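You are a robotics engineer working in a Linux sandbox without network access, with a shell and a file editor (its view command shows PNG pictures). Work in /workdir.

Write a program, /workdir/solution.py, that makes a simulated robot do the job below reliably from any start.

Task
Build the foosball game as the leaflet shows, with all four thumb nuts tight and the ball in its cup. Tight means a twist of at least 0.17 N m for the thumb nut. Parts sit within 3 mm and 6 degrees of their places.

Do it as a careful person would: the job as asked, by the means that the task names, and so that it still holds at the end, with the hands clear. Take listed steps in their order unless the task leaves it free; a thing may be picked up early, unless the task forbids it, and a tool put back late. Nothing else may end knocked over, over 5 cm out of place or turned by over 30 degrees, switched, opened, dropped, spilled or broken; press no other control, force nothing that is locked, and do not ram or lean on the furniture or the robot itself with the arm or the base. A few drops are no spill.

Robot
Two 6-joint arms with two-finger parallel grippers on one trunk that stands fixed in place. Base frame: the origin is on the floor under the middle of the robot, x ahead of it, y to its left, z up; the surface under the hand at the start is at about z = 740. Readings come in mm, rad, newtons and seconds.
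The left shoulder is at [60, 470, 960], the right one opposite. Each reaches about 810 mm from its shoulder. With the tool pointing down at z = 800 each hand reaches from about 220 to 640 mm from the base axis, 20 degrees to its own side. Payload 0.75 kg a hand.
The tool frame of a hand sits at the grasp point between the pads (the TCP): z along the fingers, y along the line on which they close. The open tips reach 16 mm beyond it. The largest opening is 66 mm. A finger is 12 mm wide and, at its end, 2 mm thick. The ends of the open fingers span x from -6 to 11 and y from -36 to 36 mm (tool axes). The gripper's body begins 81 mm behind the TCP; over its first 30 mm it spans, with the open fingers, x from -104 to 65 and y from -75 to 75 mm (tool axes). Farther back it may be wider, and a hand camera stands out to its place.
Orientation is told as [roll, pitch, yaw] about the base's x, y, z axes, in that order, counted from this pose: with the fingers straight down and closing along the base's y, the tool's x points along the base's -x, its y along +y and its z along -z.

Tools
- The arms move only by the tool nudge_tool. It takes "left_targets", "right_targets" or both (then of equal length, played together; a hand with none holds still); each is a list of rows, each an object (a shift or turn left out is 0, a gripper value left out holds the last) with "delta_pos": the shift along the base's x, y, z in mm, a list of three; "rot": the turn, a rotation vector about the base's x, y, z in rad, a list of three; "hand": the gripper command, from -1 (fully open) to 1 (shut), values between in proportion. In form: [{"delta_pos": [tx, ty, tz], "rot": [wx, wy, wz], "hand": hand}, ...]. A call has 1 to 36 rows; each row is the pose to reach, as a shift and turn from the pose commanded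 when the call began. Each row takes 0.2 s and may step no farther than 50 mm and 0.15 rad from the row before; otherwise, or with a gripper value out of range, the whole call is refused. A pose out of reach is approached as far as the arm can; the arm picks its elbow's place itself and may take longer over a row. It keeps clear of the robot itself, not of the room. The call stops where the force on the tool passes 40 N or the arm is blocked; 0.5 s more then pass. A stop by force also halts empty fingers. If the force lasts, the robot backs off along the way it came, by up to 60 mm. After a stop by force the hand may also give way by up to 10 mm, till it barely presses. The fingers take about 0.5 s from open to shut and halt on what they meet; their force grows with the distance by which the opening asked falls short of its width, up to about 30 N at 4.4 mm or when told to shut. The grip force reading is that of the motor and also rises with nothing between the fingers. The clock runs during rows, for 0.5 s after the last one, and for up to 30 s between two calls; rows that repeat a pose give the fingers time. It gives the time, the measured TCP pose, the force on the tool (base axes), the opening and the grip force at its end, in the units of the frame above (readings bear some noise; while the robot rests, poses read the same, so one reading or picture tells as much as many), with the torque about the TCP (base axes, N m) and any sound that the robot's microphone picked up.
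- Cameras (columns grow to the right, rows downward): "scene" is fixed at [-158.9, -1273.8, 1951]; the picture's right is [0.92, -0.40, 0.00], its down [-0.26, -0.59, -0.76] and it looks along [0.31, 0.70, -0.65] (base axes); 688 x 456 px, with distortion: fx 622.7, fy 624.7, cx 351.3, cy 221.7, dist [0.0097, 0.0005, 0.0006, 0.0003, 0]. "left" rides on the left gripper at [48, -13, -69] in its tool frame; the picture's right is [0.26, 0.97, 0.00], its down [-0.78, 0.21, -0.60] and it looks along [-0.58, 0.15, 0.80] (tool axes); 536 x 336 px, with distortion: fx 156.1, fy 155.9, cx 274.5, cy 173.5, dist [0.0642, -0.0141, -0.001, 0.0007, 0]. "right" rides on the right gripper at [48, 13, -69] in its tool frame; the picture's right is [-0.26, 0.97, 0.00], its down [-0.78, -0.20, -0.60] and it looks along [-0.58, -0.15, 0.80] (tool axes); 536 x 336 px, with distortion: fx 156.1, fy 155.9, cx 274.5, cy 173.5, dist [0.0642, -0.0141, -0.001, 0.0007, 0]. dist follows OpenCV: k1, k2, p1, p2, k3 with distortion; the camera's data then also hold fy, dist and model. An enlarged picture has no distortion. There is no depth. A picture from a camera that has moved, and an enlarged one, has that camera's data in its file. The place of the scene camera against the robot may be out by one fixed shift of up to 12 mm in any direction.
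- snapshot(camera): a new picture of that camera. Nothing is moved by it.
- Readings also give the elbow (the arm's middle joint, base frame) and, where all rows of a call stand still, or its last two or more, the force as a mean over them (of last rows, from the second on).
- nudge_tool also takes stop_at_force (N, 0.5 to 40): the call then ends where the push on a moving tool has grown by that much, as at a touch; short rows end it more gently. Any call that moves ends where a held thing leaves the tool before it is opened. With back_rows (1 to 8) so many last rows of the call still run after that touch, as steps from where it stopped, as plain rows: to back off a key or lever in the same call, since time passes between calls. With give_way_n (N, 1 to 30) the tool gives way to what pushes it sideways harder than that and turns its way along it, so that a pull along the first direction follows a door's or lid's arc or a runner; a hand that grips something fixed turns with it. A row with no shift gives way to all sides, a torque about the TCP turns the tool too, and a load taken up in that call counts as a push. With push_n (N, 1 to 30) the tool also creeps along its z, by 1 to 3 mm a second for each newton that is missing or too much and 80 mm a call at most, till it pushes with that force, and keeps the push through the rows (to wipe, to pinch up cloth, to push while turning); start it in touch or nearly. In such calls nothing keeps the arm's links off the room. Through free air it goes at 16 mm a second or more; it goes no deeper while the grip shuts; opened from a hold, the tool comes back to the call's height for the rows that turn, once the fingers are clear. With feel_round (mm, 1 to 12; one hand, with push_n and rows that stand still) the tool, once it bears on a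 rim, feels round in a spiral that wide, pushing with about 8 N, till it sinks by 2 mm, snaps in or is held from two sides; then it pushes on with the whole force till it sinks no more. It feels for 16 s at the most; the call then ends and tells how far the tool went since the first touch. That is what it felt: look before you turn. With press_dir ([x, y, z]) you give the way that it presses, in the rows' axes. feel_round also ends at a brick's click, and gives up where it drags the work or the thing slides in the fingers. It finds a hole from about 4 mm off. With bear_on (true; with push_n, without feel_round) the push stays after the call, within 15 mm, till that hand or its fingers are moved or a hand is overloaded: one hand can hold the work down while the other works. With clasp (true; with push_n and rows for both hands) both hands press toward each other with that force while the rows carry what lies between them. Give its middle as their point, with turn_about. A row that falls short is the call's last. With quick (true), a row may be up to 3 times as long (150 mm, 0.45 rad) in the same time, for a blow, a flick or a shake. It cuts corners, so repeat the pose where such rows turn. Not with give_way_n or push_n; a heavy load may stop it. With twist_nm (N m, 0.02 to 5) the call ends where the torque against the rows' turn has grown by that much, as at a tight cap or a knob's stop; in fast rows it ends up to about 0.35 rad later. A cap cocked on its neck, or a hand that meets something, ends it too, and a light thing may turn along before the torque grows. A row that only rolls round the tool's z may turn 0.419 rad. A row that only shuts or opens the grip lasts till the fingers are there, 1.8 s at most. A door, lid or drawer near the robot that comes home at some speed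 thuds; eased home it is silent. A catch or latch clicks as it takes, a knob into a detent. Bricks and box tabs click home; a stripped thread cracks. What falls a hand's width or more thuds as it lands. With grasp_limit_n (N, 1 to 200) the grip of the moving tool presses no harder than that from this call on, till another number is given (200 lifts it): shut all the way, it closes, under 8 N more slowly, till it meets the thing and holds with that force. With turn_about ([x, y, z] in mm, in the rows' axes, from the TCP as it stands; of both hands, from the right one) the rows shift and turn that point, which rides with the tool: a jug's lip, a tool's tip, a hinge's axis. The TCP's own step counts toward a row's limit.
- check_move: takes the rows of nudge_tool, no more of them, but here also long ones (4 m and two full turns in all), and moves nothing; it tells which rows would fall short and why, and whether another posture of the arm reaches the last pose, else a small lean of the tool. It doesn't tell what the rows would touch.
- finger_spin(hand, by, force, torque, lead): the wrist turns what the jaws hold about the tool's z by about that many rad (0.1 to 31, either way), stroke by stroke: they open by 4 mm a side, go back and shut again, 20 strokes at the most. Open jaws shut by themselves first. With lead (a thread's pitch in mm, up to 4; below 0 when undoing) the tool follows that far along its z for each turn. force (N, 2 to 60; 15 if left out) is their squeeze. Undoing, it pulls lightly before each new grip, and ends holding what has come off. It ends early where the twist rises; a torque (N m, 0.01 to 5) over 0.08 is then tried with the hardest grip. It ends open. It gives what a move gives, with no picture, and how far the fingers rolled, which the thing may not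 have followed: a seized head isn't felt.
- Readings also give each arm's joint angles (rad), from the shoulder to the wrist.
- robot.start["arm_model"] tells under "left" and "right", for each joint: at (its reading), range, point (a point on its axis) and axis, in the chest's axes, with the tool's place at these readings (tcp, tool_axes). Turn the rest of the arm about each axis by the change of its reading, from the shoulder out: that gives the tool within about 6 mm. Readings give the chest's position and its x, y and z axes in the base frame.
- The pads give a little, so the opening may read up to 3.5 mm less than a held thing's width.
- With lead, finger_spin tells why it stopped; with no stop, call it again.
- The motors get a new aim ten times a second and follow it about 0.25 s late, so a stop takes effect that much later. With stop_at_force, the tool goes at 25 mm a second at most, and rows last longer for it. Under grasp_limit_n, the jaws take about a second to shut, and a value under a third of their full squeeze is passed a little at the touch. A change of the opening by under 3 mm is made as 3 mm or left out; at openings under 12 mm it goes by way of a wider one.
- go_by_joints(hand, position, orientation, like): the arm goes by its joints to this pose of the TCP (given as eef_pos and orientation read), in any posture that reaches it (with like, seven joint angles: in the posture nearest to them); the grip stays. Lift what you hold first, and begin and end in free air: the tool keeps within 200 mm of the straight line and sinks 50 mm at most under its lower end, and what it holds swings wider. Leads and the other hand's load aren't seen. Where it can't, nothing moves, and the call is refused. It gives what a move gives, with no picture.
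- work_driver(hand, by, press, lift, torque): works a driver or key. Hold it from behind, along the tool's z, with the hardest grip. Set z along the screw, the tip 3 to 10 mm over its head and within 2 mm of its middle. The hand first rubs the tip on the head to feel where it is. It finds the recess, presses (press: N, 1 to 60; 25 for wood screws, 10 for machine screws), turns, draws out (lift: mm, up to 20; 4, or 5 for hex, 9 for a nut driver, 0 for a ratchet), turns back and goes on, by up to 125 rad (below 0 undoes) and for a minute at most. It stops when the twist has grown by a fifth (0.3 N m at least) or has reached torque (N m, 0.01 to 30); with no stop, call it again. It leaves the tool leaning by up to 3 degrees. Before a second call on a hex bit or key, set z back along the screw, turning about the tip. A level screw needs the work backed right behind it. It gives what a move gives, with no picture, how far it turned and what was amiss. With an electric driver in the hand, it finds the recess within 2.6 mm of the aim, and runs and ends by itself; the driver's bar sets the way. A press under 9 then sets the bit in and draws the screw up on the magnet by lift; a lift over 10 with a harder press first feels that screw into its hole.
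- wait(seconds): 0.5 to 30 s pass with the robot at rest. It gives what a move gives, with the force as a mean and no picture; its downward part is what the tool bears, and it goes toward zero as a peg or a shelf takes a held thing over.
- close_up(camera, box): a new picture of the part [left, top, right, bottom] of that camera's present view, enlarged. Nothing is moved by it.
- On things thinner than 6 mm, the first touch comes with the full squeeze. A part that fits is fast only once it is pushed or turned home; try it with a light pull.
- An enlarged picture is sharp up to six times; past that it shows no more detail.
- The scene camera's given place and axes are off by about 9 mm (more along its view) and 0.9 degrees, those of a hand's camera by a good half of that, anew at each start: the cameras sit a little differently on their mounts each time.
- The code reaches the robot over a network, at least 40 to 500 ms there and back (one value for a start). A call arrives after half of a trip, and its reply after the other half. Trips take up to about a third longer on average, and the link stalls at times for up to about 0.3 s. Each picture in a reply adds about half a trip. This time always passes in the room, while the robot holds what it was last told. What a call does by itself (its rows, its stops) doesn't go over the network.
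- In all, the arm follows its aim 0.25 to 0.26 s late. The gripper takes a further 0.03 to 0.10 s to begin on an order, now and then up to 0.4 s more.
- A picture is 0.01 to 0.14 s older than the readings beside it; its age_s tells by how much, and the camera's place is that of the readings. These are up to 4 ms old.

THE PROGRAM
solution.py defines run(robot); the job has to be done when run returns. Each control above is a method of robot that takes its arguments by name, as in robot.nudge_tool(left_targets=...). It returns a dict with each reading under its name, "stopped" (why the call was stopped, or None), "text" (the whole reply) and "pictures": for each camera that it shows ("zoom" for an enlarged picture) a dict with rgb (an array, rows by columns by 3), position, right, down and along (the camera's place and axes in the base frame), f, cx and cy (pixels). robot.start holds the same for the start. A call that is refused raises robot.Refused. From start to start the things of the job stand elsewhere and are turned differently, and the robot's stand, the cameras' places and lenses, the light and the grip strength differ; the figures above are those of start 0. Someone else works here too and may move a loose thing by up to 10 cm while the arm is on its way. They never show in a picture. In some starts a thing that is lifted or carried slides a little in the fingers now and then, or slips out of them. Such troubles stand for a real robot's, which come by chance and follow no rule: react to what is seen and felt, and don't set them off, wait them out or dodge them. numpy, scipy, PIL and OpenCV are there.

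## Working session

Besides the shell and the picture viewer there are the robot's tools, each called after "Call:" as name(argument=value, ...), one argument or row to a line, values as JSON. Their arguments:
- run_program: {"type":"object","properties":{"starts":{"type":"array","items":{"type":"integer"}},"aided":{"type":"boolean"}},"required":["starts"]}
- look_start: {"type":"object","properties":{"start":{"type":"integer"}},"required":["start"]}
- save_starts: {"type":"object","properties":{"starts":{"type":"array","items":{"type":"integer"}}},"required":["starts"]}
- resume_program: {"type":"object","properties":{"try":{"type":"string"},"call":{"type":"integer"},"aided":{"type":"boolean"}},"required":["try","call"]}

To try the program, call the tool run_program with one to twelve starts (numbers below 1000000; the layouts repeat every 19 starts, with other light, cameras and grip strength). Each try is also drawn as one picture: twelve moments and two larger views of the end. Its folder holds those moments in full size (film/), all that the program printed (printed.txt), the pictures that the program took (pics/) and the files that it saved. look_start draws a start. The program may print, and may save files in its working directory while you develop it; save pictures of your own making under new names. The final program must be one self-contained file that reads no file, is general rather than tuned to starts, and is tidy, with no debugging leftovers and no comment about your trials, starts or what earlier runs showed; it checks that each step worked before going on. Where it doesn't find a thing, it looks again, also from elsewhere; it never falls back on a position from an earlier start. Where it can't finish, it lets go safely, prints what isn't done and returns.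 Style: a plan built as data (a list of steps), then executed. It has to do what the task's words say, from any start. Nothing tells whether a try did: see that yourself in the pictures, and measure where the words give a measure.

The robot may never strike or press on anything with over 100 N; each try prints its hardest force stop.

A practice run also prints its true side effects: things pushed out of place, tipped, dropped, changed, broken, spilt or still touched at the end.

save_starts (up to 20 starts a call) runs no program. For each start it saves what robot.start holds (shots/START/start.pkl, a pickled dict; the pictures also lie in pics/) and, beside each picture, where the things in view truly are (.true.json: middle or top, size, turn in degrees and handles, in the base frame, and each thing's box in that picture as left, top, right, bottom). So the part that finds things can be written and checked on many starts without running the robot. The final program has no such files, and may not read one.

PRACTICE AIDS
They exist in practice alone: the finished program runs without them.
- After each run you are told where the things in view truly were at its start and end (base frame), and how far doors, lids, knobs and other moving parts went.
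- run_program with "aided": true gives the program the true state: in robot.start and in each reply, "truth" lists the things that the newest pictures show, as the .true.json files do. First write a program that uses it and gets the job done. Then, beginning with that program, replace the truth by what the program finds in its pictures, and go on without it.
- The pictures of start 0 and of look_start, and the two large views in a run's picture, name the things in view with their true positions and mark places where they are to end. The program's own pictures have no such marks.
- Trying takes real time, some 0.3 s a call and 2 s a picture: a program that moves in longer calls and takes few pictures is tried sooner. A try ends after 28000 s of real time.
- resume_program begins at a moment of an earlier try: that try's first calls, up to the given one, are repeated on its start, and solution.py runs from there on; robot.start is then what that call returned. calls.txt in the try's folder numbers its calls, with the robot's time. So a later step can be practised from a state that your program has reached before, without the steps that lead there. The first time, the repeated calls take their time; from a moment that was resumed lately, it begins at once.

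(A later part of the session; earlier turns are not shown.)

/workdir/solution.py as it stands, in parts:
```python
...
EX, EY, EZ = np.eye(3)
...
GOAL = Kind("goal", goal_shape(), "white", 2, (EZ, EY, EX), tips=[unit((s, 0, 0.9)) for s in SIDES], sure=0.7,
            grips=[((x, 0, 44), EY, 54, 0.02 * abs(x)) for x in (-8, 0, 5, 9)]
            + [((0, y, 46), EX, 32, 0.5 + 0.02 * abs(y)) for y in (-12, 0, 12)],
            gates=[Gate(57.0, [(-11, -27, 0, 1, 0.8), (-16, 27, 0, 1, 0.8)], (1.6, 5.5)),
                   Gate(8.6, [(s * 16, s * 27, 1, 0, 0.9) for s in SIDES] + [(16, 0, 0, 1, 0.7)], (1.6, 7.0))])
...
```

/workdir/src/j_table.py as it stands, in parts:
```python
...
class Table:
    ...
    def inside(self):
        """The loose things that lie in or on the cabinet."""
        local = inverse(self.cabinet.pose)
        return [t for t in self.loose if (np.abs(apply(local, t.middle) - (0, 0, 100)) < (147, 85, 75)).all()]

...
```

```bash
cd /workdir; cp /tmp/sol_064.py solution.py
sed -n 28,66p src/j_table.py; grep -n "inside()" src/*.py; for s in 108 124 123 119; do echo == $s; grep -E " mesh | leg |trouble" runs/066_start$s/log.txt | cut -c1-150 | head -16; done
```

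```text
    def __init__(self, bodies, borders=NO_BORDERS):
        heights = np.full(MAP_SIZE, TABLE, np.float32)
        xs, ys = (low + CELL * np.arange(size, dtype=np.float32) for low, size in zip(MAP_ORIGIN, MAP_SIZE))
        heights[inset(borders, xs[:, None], ys) < 0] = 0
        heights[xs < STAND_FRONT] = STAND_TOP
        for shape, place in bodies:
            cells, tops = stamp(shape, place.tobytes())
            heights[cells] = np.maximum(heights[cells], tops)
        self.layers = {0: heights}

    def layer(self, margin):
        """The greatest height within a margin of each spot; with a margin below 0, the least."""
        if margin not in self.layers:
            disc = cv2.getStructuringElement(cv2.MORPH_ELLIPSE, (2 * int(abs(margin) / CELL) + 1,) * 2)
            self.layers[margin] = (cv2.dilate if margin > 0 else cv2.erode)(self.layers[0], disc)
        return self.layers[margin]

    def under(self, points, margin=0):
        x, y = np.moveaxis(np.clip((points[..., :2] - MAP_ORIGIN) / CELL + 0.5, 0, MAP_SIZE - 1).astype(int), -1, 0)
        return self.layer(margin)[x, y]

    def gap(self, points, margin=0):
        """How high the lowest of each set of points is over what lies under it."""
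        return (points[..., 2] - self.under(points, margin)).min(-1)


class Table:
    """All that is known to be on the table, and its borders."""

    def __init__(self, cabinet):
        self.cabinet, self.borders = Thing(FRAME, cabinet), NO_BORDERS
        self.fixtures, self.loose, self.seated, self.phantoms = [], [], {}, []

    @property
    def assembly(self):
        return [self.cabinet, *self.seated.values()]

    def bodies(self, *without):
src/j_table.py:106:        for thing in self.assembly + self.inside():
src/l_station.py:115:    return thing not in table.inside() and costs[0] > costs[1] + 4
src/l_station.py:129:        parts = Relief([thing.body for thing in table.loose if thing not in table.inside()]).layer(16)
src/o_builder.py:32:        return ([thing for thing in self.table.inside() if thing.kind is step.kind]
src/o_builder.py:41:        firm = needs.pop(step) + [Need.to_take(thing, self.arms, table) for thing in table.inside() if thing.kind is step.kind]
== 108
c126 t254 #38 mesh side=-1 scores=[244.0, 164.0, -234.0, -228.0, 244.0, 164.0, -234.0, -228.0] at=(454.4,-374.1,748.8|-93 t2)
c128 t259 #40 mesh side=1 scores=[332.0, 206.0, -265.0, -275.0, 332.0, 206.0, -265.0, -275.0] at=(454.5,-374.5,748.9|-92 t1)
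c128 t259 leg arm=right cost=0.63 last=True start=(454.1,-361.0,802.0|-92 t9) end=(230.8,-52.1,816.5|5 t9)
c176 t323 #59 mesh side=-1 scores=[313.0, 442.0, -285.0, -280.0, 313.0, 442.0, -285.0, -280.0] at=(244.6,-49.0,765.1|-175 t0)
c178 t330 #61 mesh side=1 scores=[380.0, 512.0, -322.0, -319.0, 380.0, 512.0, -322.0, -319.0] at=(244.0,-49.5,765.4|-176 t1)
c178 t330 trouble text=the goal is not in its seat
c191 t356 #68 mesh side=-1 scores=[348.0, 480.0, -320.0, -315.0, 348.0, 480.0, -320.0, -315.0] at=(244.2,-48.7,764.8|-175 t0)
c193 t363 #70 mesh side=1 scores=[415.0, 550.0, -357.0, -357.0, 415.0, 550.0, -357.0, -357.0] at=(243.8,-49.5,765.6|-175 t1)
c201 t388 #77 mesh side=-1 scores=[144.0, 275.0, -149.0, -113.0, 144.0, 275.0, -149.0, -113.0] at=(461.6,-432.2,748.9|-178 t0)
c204 t397 #79 mesh side=1 scores=[161.0, 393.0, -237.0, -212.0, 161.0, 393.0, -237.0, -212.0] at=(461.3,-431.9,748.9|-178 t1)
c204 t397 leg arm=right cost=1.03 last=True start=(473.2,-431.9,801.9|-178 t0) end=(232.9,-52.3,817.0|5 t0)
c233 t439 trouble text=the right hand is held up
c257 t484 #98 mesh side=-1 scores=[354.0, 483.0, -328.0, -321.0, 354.0, 483.0, -328.0, -321.0] at=(244.2,-48.4,764.9|-176 t1)
c259 t490 #100 mesh side=1 scores=[409.0, 566.0, -378.0, -393.0, 409.0, 566.0, -378.0, -393.0] at=(244.3,-49.1,765.4|-175 t1)
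c267 t512 #105 mesh side=-1 scores=[246.0, 172.0, -242.0, -215.0, 246.0, 172.0, -242.0, -215.0] at=(369.6,-190.9,741.7|-73 t1)
c269 t519 #107 mesh side=1 scores=[369.0, 186.0, -223.0, -204.0, 369.0, 186.0, -223.0, -204.0] at=(369.4,-192.0,741.0|-73 t0)
== 124
c173 t365 #54 mesh side=-1 scores=[156.0, 263.0, -128.0, -123.0, 156.0, 263.0, -128.0, -123.0] at=(477.5,-455.0,748.5|90 t0)
c175 t371 #56 mesh side=1 scores=[206.0, 333.0, -181.0, -179.0, 206.0, 333.0, -181.0, -179.0] at=(476.1,-455.3,747.4|90 t0)
c175 t371 leg arm=right cost=0.43 last=True start=(476.9,-443.1,800.7|-90 t0) end=(391.1,-193.3,817.0|93 t0)
c224 t428 #76 mesh side=-1 scores=[311.0, 447.0, -285.0, -277.0, 311.0, 447.0, -285.0, -277.0] at=(391.1,-180.7,765.1|-87 t0)
c226 t435 #78 mesh side=1 scores=[373.0, 522.0, -327.0, -322.0, 373.0, 522.0, -327.0, -322.0] at=(390.4,-181.7,763.3|-87 t1)
c226 t435 trouble text=the goal is not in its seat
c239 t460 #85 mesh side=-1 scores=[294.0, 432.0, -269.0, -260.0, 294.0, 432.0, -269.0, -260.0] at=(391.1,-181.0,764.8|-87 t0)
c241 t466 #87 mesh side=1 scores=[358.0, 505.0, -308.0, -304.0, 358.0, 505.0, -308.0, -304.0] at=(390.5,-181.5,763.6|-87 t1)
c281 t545 #97 mesh side=-1 scores=[204.0, 214.0, -190.0, -172.0, 204.0, 214.0, -190.0, -172.0] at=(390.0,-182.9,764.3|93 t2)
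c283 t552 #99 mesh side=1 scores=[346.0, 209.0, -151.0, -140.0, 346.0, 209.0, -151.0, -140.0] at=(388.1,-182.8,764.6|93 t1)
c283 t552 leg arm=right cost=0.50 last=True start=(386.5,-183.5,818.8|3 t1) end=(393.1,-184.0,819.0|-177 t0)
c336 t615 #118 mesh side=-1 scores=[375.0, 369.0, -360.0, -342.0, 375.0, 369.0, -360.0, -342.0] at=(390.9,-185.1,764.8|-87 t2)
c338 t622 #120 mesh side=1 scores=[509.0, 372.0, -330.0, -320.0, 509.0, 372.0, -330.0, -320.0] at=(390.2,-185.2,763.8|-87 t1)
c346 t650 #126 mesh side=-1 scores=[157.0, 264.0, -140.0, -124.0, 157.0, 264.0, -140.0, -124.0] at=(468.6,-396.2,746.8|-16 t1)
c349 t660 #128 mesh side=1 scores=[248.0, 309.0, -151.0, -140.0, 248.0, 309.0, -151.0, -140.0] at=(468.0,-397.3,748.1|-16 t0)
c349 t660 leg arm=right cost=3.43 last=False start=(471.5,-397.2,800.3|164 t0) end=(356.7,7.1,820.0|-177 t0)
== 123
c191 t319 #48 mesh side=-1 scores=[242.0, 164.0, -230.0, -227.0, 242.0, 164.0, -230.0, -227.0] at=(524.8,-341.3,748.4|-91 t1)
c193 t325 #50 mesh side=1 scores=[325.0, 204.0, -266.0, -270.0, 325.0, 204.0, -266.0, -270.0] at=(524.0,-344.0,748.0|-91 t1)
c193 t325 leg arm=right cost=3.72 last=False start=(524.5,-344.8,803.9|89 t2) end=(414.7,-22.4,820.0|31 t0)
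c222 t368 #56 mesh side=-1 scores=[135.0, 257.0, -141.0, -135.0, 135.0, 257.0, -141.0, -135.0] at=(418.3,-18.4,767.9|30 t4)
c225 t380 #58 mesh side=1 scores=[182.0, 345.0, -199.0, -221.0, 182.0, 345.0, -199.0, -221.0] at=(419.3,-18.0,769.1|30 t0)
c225 t380 leg arm=left cost=0.74 last=True start=(417.2,-20.3,825.6|120 t10) end=(437.6,180.2,819.3|-179 t9)
c284 t445 #82 mesh side=-1 scores=[328.0, 456.0, -316.0, -295.0, 328.0, 456.0, -316.0, -295.0] at=(437.3,179.1,764.4|91 t1)
c286 t451 #84 mesh side=1 scores=[381.0, 538.0, -366.0, -363.0, 381.0, 538.0, -366.0, -363.0] at=(438.2,180.4,763.1|91 t1)
c286 t451 trouble text=the goal is not in its seat
c299 t479 #91 mesh side=-1 scores=[328.0, 462.0, -333.0, -313.0, 328.0, 462.0, -333.0, -313.0] at=(437.5,179.7,765.1|91 t4)
c301 t484 #93 mesh side=1 scores=[384.0, 542.0, -380.0, -381.0, 384.0, 542.0, -380.0, -381.0] at=(437.8,180.6,763.4|91 t1)
c309 t509 #98 mesh side=-1 scores=[210.0, 184.0, -202.0, -194.0, 210.0, 184.0, -202.0, -194.0] at=(438.3,179.2,764.9|-90 t2)
c311 t516 #100 mesh side=1 scores=[334.0, 178.0, -166.0, -180.0, 334.0, 178.0, -166.0, -180.0] at=(438.5,178.9,764.6|-90 t1)
c311 t516 leg arm=left cost=0.50 last=True start=(439.3,178.7,821.9|-179 t2) end=(435.0,178.9,819.0|1 t0)
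c360 t578 #119 mesh side=-1 scores=[333.0, 281.0, -320.0, -300.0, 333.0, 281.0, -320.0, -300.0] at=(437.9,179.5,764.6|90 t2)
c362 t584 #121 mesh side=1 scores=[465.0, 284.0, -291.0, -294.0, 465.0, 284.0, -291.0, -294.0] at=(438.1,181.2,763.9|90 t1)
== 119
c144 t311 #41 mesh side=-1 scores=[223.0, 197.0, -205.0, -193.0, 223.0, 197.0, -205.0, -193.0] at=(471.6,-233.4,748.7|-92 t2)
c146 t317 #43 mesh side=1 scores=[359.0, 196.0, -172.0, -166.0, 359.0, 196.0, -172.0, -166.0] at=(471.0,-232.7,748.6|-92 t1)
c146 t317 leg arm=right cost=0.50 last=True start=(468.2,-231.5,802.7|-2 t1) end=(282.3,50.6,819.0|92 t0)
c196 t393 #62 mesh side=-1 scores=[303.0, 441.0, -309.0, -271.0, 303.0, 441.0, -309.0, -271.0] at=(281.7,53.5,764.4|-179 t0)
c198 t400 #64 mesh side=1 scores=[357.0, 510.0, -363.0, -330.0, 357.0, 510.0, -363.0, -330.0] at=(283.3,54.4,764.5|-178 t4)
c198 t400 trouble text=the goal is not in its seat
c212 t434 #71 mesh side=-1 scores=[286.0, 433.0, -259.0, -252.0, 286.0, 433.0, -259.0, -252.0] at=(280.7,53.3,764.7|-178 t1)
c214 t441 #73 mesh side=1 scores=[349.0, 505.0, -297.0, -295.0, 349.0, 505.0, -297.0, -295.0] at=(281.4,52.6,765.8|-178 t0)
c222 t478 #79 mesh side=-1 scores=[222.0, 186.0, -225.0, -207.0, 222.0, 186.0, -225.0, -207.0] at=(282.8,53.2,766.2|2 t3)
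c224 t485 #81 mesh side=1 scores=[364.0, 181.0, -187.0, -178.0, 364.0, 181.0, -187.0, -178.0] at=(283.1,54.6,765.2|2 t1)
c224 t485 leg arm=left cost=0.50 last=True start=(282.9,56.6,822.9|-88 t1) end=(282.1,50.6,819.0|92 t0)
c274 t558 #101 mesh side=-1 scores=[374.0, 387.0, -349.0, -341.0, 374.0, 387.0, -349.0, -341.0] at=(282.4,53.0,766.0|-179 t1)
c276 t565 #103 mesh side=1 scores=[510.0, 386.0, -315.0, -313.0, 510.0, 386.0, -315.0, -313.0] at=(281.4,51.5,765.6|-178 t0)
c437 t826 #133 mesh side=-1 scores=[249.0, 172.0, -229.0, -217.0, 249.0, 172.0, -229.0, -217.0] at=(469.0,-298.1,748.2|-92 t1)
c439 t833 #135 mesh side=1 scores=[365.0, 190.0, -217.0, -211.0, 365.0, 190.0, -217.0, -211.0] at=(469.2,-298.0,748.6|-92 t1)
c439 t833 leg arm=right cost=0.43 last=True start=(468.8,-309.5,801.4|88 t0) end=(375.0,-50.9,817.0|91 t0)
```

```bash
cd /workdir && ls src && wc -l src/*.py && sed -n 1,200p src/j_table.py
```

```text
a_geometry.py
b_solids.py
c_parts.py
d_kinds.py
e_vision.py
f_finding.py
g_kinematics.py
h_arm.py
i_calibration.py
j_table.py
k_legs.py
l_station.py
m_scout.py
n_hands.py
o_builder.py
   133 src/a_geometry.py
   172 src/b_solids.py
   115 src/c_parts.py
   175 src/d_kinds.py
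   247 src/e_vision.py
   279 src/f_finding.py
    68 src/g_kinematics.py
   298 src/h_arm.py
   106 src/i_calibration.py
   212 src/j_table.py
   193 src/k_legs.py
   188 src/l_station.py
   316 src/m_scout.py
   491 src/n_hands.py
   209 src/o_builder.py
  3202 total


# ---------------------------------------------------------------- what stands where

CELL, MAP_ORIGIN, MAP_SIZE = 2.0, np.array([60.0, -800.0]), np.array([480, 800])
STAND_FRONT, STAND_TOP = 175.0, 825.0
NO_BORDERS = ((1, 0, STAND_FRONT),)


@functools.lru_cache(maxsize=80)
def stamp(shape, packed_pose):
    """The cells of the map under a body, and its heights there."""
    place = np.frombuffer(packed_pose).reshape(4, 4)
    corners = (apply(place, shape.corners)[:, :2] - MAP_ORIGIN) / CELL
    low = np.clip(corners.min(0).astype(int), 0, MAP_SIZE - 1)
    high = np.clip(corners.max(0).astype(int) + 2, low + 1, MAP_SIZE)
    heights = from_above(shape, place, grid(*map(np.arange, low, high)) * CELL + MAP_ORIGIN)[0]
    return tuple(map(slice, low, high)), heights.reshape(high - low).astype(np.float32)


def inset(borders, x, y):
    """How far points are within the table's borders, each of which is a normal and an offset."""
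    return functools.reduce(np.minimum, (a * x + b * y - offset for a, b, offset in borders))


class Relief:
    """The height of the highest thing over each spot."""

    def __init__(self, bodies, borders=NO_BORDERS):
        heights = np.full(MAP_SIZE, TABLE, np.float32)
        xs, ys = (low + CELL * np.arange(size, dtype=np.float32) for low, size in zip(MAP_ORIGIN, MAP_SIZE))
        heights[inset(borders, xs[:, None], ys) < 0] = 0
        heights[xs < STAND_FRONT] = STAND_TOP
        for shape, place in bodies:
            cells, tops = stamp(shape, place.tobytes())
            heights[cells] = np.maximum(heights[cells], tops)
        self.layers = {0: heights}

    def layer(self, margin):
        """The greatest height within a margin of each spot; with a margin below 0, the least."""
        if margin not in self.layers:
            disc = cv2.getStructuringElement(cv2.MORPH_ELLIPSE, (2 * int(abs(margin) / CELL) + 1,) * 2)
            self.layers[margin] = (cv2.dilate if margin > 0 else cv2.erode)(self.layers[0], disc)
        return self.layers[margin]

    def under(self, points, margin=0):
        x, y = np.moveaxis(np.clip((points[..., :2] - MAP_ORIGIN) / CELL + 0.5, 0, MAP_SIZE - 1).astype(int), -1, 0)
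        return self.layer(margin)[x, y]

    def gap(self, points, margin=0):
        """How high the lowest of each set of points is over what lies under it."""
        return (points[..., 2] - self.under(points, margin)).min(-1)


class Table:
    """All that is known to be on the table, and its borders."""

    def __init__(self, cabinet):
        self.cabinet, self.borders = Thing(FRAME, cabinet), NO_BORDERS
        self.fixtures, self.loose, self.seated, self.phantoms = [], [], {}, []

    @property
    def assembly(self):
        return [self.cabinet, *self.seated.values()]

    def bodies(self, *without):
        return [thing.body for thing in self.assembly + self.fixtures + self.loose if thing not in without]

    def masks(self):
        """The leaflet's pictures must not be taken for parts."""
        return [thing.body for thing in self.fixtures if thing.kind is LEAFLET]

    def relief(self, *without):
        return Relief(self.bodies(*without), self.borders)

    def bears(self, points):
        return inset(self.borders, points[..., 0], points[..., 1]) > 0

    def odds(self, kind, centre, radius):
        """The odds for a thing to rest at points within a radius; they are less where one was looked for in vain."""
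        relief, overhang = self.relief(*self.loose), 100 * (kind.shape.reach > 30)

        def at(points):
            lowest, highest, level = relief.under(points, -12), relief.under(points, 16), points[..., 2]
            odds = 1.0 * within(centre, radius)(points) * self.bears(points) * (level > lowest - 18) * (level < highest + 30 + overhang)
            for thing in self.phantoms:
                odds = odds * np.where(within(thing.middle, 20 * (thing.kind is kind))(points), 0.8, 1)
            return odds

        return at

    def sunken(self, thing):
        """How deep a thing seems to be in the table or the tray, where it cannot be."""
        corners = apply(thing.pose, thing.kind.shape.corners)
        lowest = corners[corners[:, 2] < corners[:, 2].min() + 1.5]
        ground = min(np.median(self.relief(*self.loose).under(lowest)), TABLE + BOARD)
        return max(0.0, ground - lowest[:, 2].min())

    def inside(self):
        """The loose things that lie in or on the cabinet."""
        local = inverse(self.cabinet.pose)
        return [t for t in self.loose if (np.abs(apply(local, t.middle) - (0, 0, 100)) < (147, 85, 75)).all()]

    def move_cabinet(self, place):
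        change = place @ np.linalg.inv(self.cabinet.pose)
        for thing in self.assembly + self.inside():
            thing.pose = change @ thing.pose


# ---------------------------------------------------------------- the gripper's bulk

def finger_points():
    """Points on both shut fingers, tips first."""
    points = []
    for z in (16, 12, 7, 0, -8, -18, -30, -44, -60, -76):
        share = min((16 - z) / 60, 1)
        xs = np.linspace(-2.5 - 20 * share, 8 + 14 * share, 3 + int(3 * share))
        points += [(x, s * (0.1 + y), z) for x in xs for y in (4.7 * share, 1.7 + 23.3 * share) for s in SIDES]
    return np.array(points)


FINGER_POINTS, TIP_POINTS = finger_points(), 12
BODY_POINTS = np.vstack([
    grid(np.linspace(-25, 25, 4), np.linspace(-75, 75, 10), [-75]), grid((38, 52, 66), (-36, -12, 12, 36), (-65, -92)),
    grid(np.linspace(-110, -50, 5), (-25, 0, 25), [-89]), grid([-110], (-25, 0, 25), (-112, -135)),
    grid((-40, 0, 40), (-40, 0, 40), (-135, -180, -230))])
GRAZE = 8.0
PAD, CAMERA = np.array([2.7, 0.0, 16.0]), np.array([48.0, 0.0, -69.0])


def carried(tools, points):
    """Points in the tool's frame (one set, or a set for each), at each of these tool poses."""
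    return points @ np.swapaxes(tools[..., :3, :3], -1, -2) + tools[..., None, :3, 3]


def opened(openings):
    return FINGER_POINTS + np.sign(FINGER_POINTS * EY) * np.asarray(openings, float)[..., None, None] / 2


BULK = np.vstack([opened(OPEN)[::3], opened(OPEN)[:TIP_POINTS], BODY_POINTS])


def cramped(tools, margin=0):
    """Whether the hand would be so near the robot's own stand that it isn't let go there."""
    near = tools[..., 0, 3] < STAND_FRONT + 260
    bulk = carried(tools[near], BULK) - margin
    near[near] = ((bulk[..., 0] < STAND_FRONT + 14) & (bulk[..., 2] < STAND_TOP + 12)).any(-1)
    return near


def snags(relief, tools, openings):
    """What it costs that the gripper comes near other things at these poses; inf where it would strike them."""
    fingers = carried(tools, opened(openings))
    cost = sum(price * (relief.gap(fingers, margin) < 0.3) for margin, price in ((0, GRAZE), (2, 1.8), (4, 0.6), (8, 0.25)))
    strikes = (relief.gap(fingers[:, :TIP_POINTS]) < 0.3) | (relief.gap(fingers) < -14)
    return np.where(strikes | (relief.gap(carried(tools, BODY_POINTS), 8) < 2), np.inf, cost)


def roomiest(arm, tools, relief):
    """The first of these poses that the open hand reaches well clear of everything; else the best of them."""
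    tools = np.array([arm.within_reach(tool) for tool in tools])
    return tools[np.argmax(np.minimum(relief.gap(carried(tools, BULK), 8), 6) + np.minimum(arm.room(tools), 0) - 50 * cramped(tools))]


def beside(arm, tool, distance, relief):
    """A pose at one side of this one, from which a second look tells how far away things are."""
    sides = sorted(SIDES, key=lambda side: -min(arm.room(tool @ pose(EY * side * distance)), 20))
    return roomiest(arm, [shifted(tool @ pose(EY * side * distance), EZ * rise) for rise in (5, 25, 45) for side in sides], relief)


def route(arm, goal, relief, load=np.zeros((0, 3))):
    """Readings along a way to a tool pose: straight up, across no higher than needed, to a halt, and straight down."""
    start, bulk = arm.tool, np.vstack([BULK, opened(0)[:TIP_POINTS], load])

    def column(tool, level, pull):
        heights = np.linspace(0, max(0.0, level - tool[2, 3]), int(max(0.0, level - tool[2, 3]) / 25) + 2)
        return [arm.within_reach(shifted(tool, EZ * h), pull * (h == heights[-1])) for h in heights[1:]]

    for pull, rise in itertools.product((0, 90), range(0, 360, 25)):
        level = min(start[2, 3], goal[2, 3]) + rise
        up, down = column(start, level, pull), column(goal, level, pull)
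        across = arm.arc(up[-1], down[-1])
        tools = [up[-1]] + [arm.tool_at(read) for read in across]
        tools = np.array(tools + [between(a, b, 0.5) for a, b in zip(tools, tools[1:])])
        if relief.gap(carried(tools, bulk), 16).min() > 16 + 0.05 * np.abs(load).max(initial=0):
            rising, sinking = ([arm.reading_for(tool) for tool in part] for part in (up, down[-2::-1] + [goal]))
            before = (rising + across)[-2]
            braking = [before + (across[-1] - before) * share for share in (0.55, 0.85, 1, 1)]
            return rising + across[:-1] + braking + sinking
    raise Trouble(f"there is no free way for the {arm.side} arm")


def viewpoint(arm, points, distance, directions, relief, bodies=()):
    """The cost of the best tool pose from which the camera sees these points along one of the directions, and the pose.

    Earlier directions are preferred. The fingers hide the lower part of the picture.
    """
    target, best = points.mean(0), (np.inf, None)
    for rank, direction in enumerate(unit(directions)):
        eye = target - distance * direction
```

```bash
cd /workdir && cat src/o_builder.py && grep -n "inside(" src/*.py
```

```text
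# ---------------------------------------------------------------- working through the plan

ATTEMPTS = 12


class Builder(Hands):
    """Carries out the steps of the plan, and starts a step afresh where something goes wrong."""

    def __init__(self, robot):
        super().__init__(robot)
        self.done, self.failed_grasps = [], []
        self.tries, self.relay_costs = dict.fromkeys(PLAN, 0), dict.fromkeys(PLAN, RELAY_COST)

    @property
    def waiting(self):
        return [step for step in PLAN if step not in self.done]

    def margin(self, step):
        """The reach to spare that a step is planned with; it grows with each setback."""
        return float(np.clip(5 + 5 * self.tries[step], 10, 25))

    def needs(self):
        """What each waiting step still asks of the cabinet's station."""
        return {step: [Need.to_seat(step, self.arms, self.table, self.relay_costs[step], self.margin(step))
                       for _ in range(step not in self.table.seated)]
                + [Need.to_tighten(step, self.arms) for _ in range(step.screwed)] for step in self.waiting}

    def candidates(self, step):
        """The loose things that suit a step; one that lies in the cabinet has to go first."""
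        return ([thing for thing in self.table.inside() if thing.kind is step.kind]
                or [thing for thing in self.table.loose if thing.kind is step.kind])

    def make_room(self, step):
        """The score bars cover the last pins to draw the cabinet by.

        So the first bar has to leave a pin in reach, and the second one all the work that follows.
        """
        table, needs = self.table, self.needs()
        firm = needs.pop(step) + [Need.to_take(thing, self.arms, table) for thing in table.inside() if thing.kind is step.kind]
        later, things = sum(needs.values(), []), self.candidates(step) * (step not in table.seated)
        if things and all(hemmed_in(thing, self.arms, table) for thing in things):
            self.inspect(things[0])
            firm.append(Berth(things[0]))
        if step.kind in BARS.values():
            firm += [Handhold(other, self.arms) for other in needs if other.stage == step.stage]
            if len(needs) == 1:
                firm, later = firm + later, [Need.to_take(table.seated[rod], self.arms, table) for rod in SLIDING]
        self.station(firm, later)

    def next_step(self):
        """The step of the present stage that is easiest as the cabinet stands; of the score bars, the harder one."""
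        here, needs, first = station_of(self.table.cabinet.pose), self.needs(), self.waiting[0]
        steps = sorted((step for step in needs if step.stage == first.stage),
                       key=lambda step: sum(need.cost(*here)[0] for need in needs[step]))
        return steps[-1 if first.kind in BARS.values() else 0]

    def plan(self, step, thing, relays=True):
        return plan_leg(self.arms, self.table, thing, step, self.margin(step), self.failed_grasps, relays)

    def choose(self, step):
        """The leg for the handiest loose thing that suits a step, once the hand hovers before it."""
        things = self.candidates(step)
        if len(things) > 1:
            things.sort(key=lambda thing: getattr(self.plan(step, thing, False), "cost", np.inf))
        for thing in things:
            self.inspect(thing)
            for again in (True, True, False):
                leg = self.plan(step, thing)
                if not leg or leg.cost > 3 * self.relay_costs[step] + 8 + 10 * (thing.pose[2, 2] < 0.8):
                    break
                record("leg", None, arm=leg.arm.side, cost=leg.cost, last=leg.last, start=leg.tool, end=leg.end @ leg.grasp)
                if self.hover(leg) or not again:
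                    return leg
        self.relay_costs[step] += 8
        raise Trouble(f"no hand can bring a {step.kind.name} to its seat")

    def review(self):
        """Looks where the rods have crept to, and whether all that nothing holds down is still in its seat."""
        table, views = self.table, self.locate_cabinet()
        for step in [step for step in self.done if not step.screwed]:
            thing, sliding = table.seated[step], step in SLIDING
            doubt = spread(0.2, (5.5, 0.4, 0.4), thing.pose) + thing.kind.sway(thing.pose) if sliding else spread(1, 1.5)
            found = fit(views, thing.kind.shape, thing.pose, doubt, table.bodies(thing))
            shows = found.share > 0.42 and (sliding or norm((found.pose - thing.pose)[:2, 3]) < 4.5)
            record("reviewed", None, kind=thing.kind, share=found.share, count=found.count, shows=shows)
            if shows and sliding:
                thing.pose = found.pose
            over = Relief([table.seated[other].body for other in table.seated if other.stage > step.stage])
            if shows or found.count < 15 or over.gap(apply(thing.pose, thing.kind.skin)) < 0 or self.tries[step] > ATTEMPTS:
                continue
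            self.done.remove(step)
            table.loose.append(table.seated.pop(step))
            if not self.is_seated(step, thing):
                raise Trouble(f"the {thing.kind.name} has left its seat")
            self.done.append(step)

    def fetch(self, step):
        """Brings a thing to the step's seat, by way of other places where no single grasp will do."""
        table = self.table
        self.tries[step] += 1
        missing = [s.kind for s in self.waiting if s not in table.seated]
        wanted = min(missing.count(step.kind), 1 + (self.tries[step] in (2, 3)))
        if sum(thing.kind is step.kind for thing in table.loose) < wanted or self.tries[step] % 4 == 0:
            self.survey(missing)
        for thing in self.candidates(step):
            if norm((thing.pose - table.cabinet.pose @ step.seat)[:2, 3]) < 12 and self.is_seated(step, thing):
                return
        self.make_room(step)
        self.review()
        for _ in range(4):
            leg = self.choose(step)
            self.failed_grasps.append(leg.tool)
            self.take(leg)
            if leg.last:
                self.insert(step, leg.end)
                if not self.is_seated(step, leg.thing, leg.arm):
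                    raise Trouble(f"the {step.kind.name} is not in its seat")
                return
            self.set_down(leg.end, leg.grasp, leg.openings[1])
        raise Trouble(f"the {step.kind.name} does not get nearer to its seat")

    def carry_out(self, step):
        """Does a step, unless one of an earlier stage has come undone and has to go first."""
        if step.stage > self.waiting[0].stage:
            return
        if step not in self.table.seated:
            self.fetch(step)
        if step.screwed:
            self.make_room(step)
            self.tighten(step)
        self.done.append(step)
        self.failed_grasps.clear()

    def free_hands(self):
        """Puts down what a hand still holds, opens the hands and lifts them clear."""
        load = self.load
        if load and load.held:
            arm, kind = load.arm, load.thing.kind
            self.lift()
            relief, middle = self.table.relief(load.thing), load.thing.middle[:2]

            def preference(places):
                crowded = sum((relief.under(places, near) > TABLE + 30) | (relief.under(places, -near) < TABLE) for near in (40, 70))
                return (stretch(arm, places) + 0.4 * np.linalg.norm(places - middle, axis=1)
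                        + 2 * np.abs(relief.under(places) - TABLE) + 50 * crowded)

            rest = kind.settled(arm.tool @ load.hold)[0]
            poses = np.vstack([pose(EZ * rise) @ leanings(kind, rest, False)[0] for rise in (0, 6)])
            places = spots(kind, rest, relief, self.table.cabinet.pose, preference, 400)
            choices = [load.ends(spot @ poses, 0.5 * poses[:, 2, 3] + 0.04 * (spot[2, 3] - TABLE) + 4 * narrow, relief)
                       for spot, narrow in places]
            best = min(choices, key=lambda ends: ends.cost[0], default=None)
            if best and best.possible[0]:
                self.set_down(best.pose[0], inverse(load.hold), best.opening[0])
        elif load:
            load.thing.pose = load.arm.tool @ load.hold
        for arm in self.arms:
            if arm not in self.parked:
                self.let_go(arm, min(arm.opening + 12, OPEN))

    def attempt(self, title, action, *arguments):
        """Tells whether the action worked within a few attempts; a fit that has no solution is a setback like any other."""
        for count in range(ATTEMPTS):
            self.leniency = min(0.04 * count, 0.12)
            try:
                if count:
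                    self.free_hands()
                    self.locate_cabinet()
                action(*arguments)
                return True
            except (Trouble, ValueError) as trouble:
                print(f"{title}: {trouble}")
                record("trouble", None, text=str(trouble))
        return False

    def prepare(self):
        self.calibrate()
        self.survey([step.kind for step in PLAN])

    def withdraw(self):
        self.free_hands()
        for arm in self.arms:
            self.park(arm)

    def finish(self):
        for step in SLIDING:
            if not self.attempt(step.title, self.centre, step):
                print(f"not done: centring the {step.title}")
        self.attempt("checking the game", self.review)

    def build(self):
        going = self.attempt("looking round", self.prepare)
        while going and self.waiting:
            record("checkpoint", None, builder=self)
            step = self.next_step()
            going = self.attempt(step.title, self.carry_out, step)
            if not self.waiting:
                record("checkpoint", None, builder=self)
                self.finish()
        self.attempt("clearing the hands", self.withdraw)


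def run(robot):
    builder = Builder(robot)
    builder.build()
    for step in builder.waiting:
        print(f"not done: {step.title}")
src/j_table.py:99:    def inside(self):
src/j_table.py:106:        for thing in self.assembly + self.inside():
src/l_station.py:115:    return thing not in table.inside() and costs[0] > costs[1] + 4
src/l_station.py:129:        parts = Relief([thing.body for thing in table.loose if thing not in table.inside()]).layer(16)
src/o_builder.py:32:        return ([thing for thing in self.table.inside() if thing.kind is step.kind]
src/o_builder.py:41:        firm = needs.pop(step) + [Need.to_take(thing, self.arms, table) for thing in table.inside() if thing.kind is step.kind]
```

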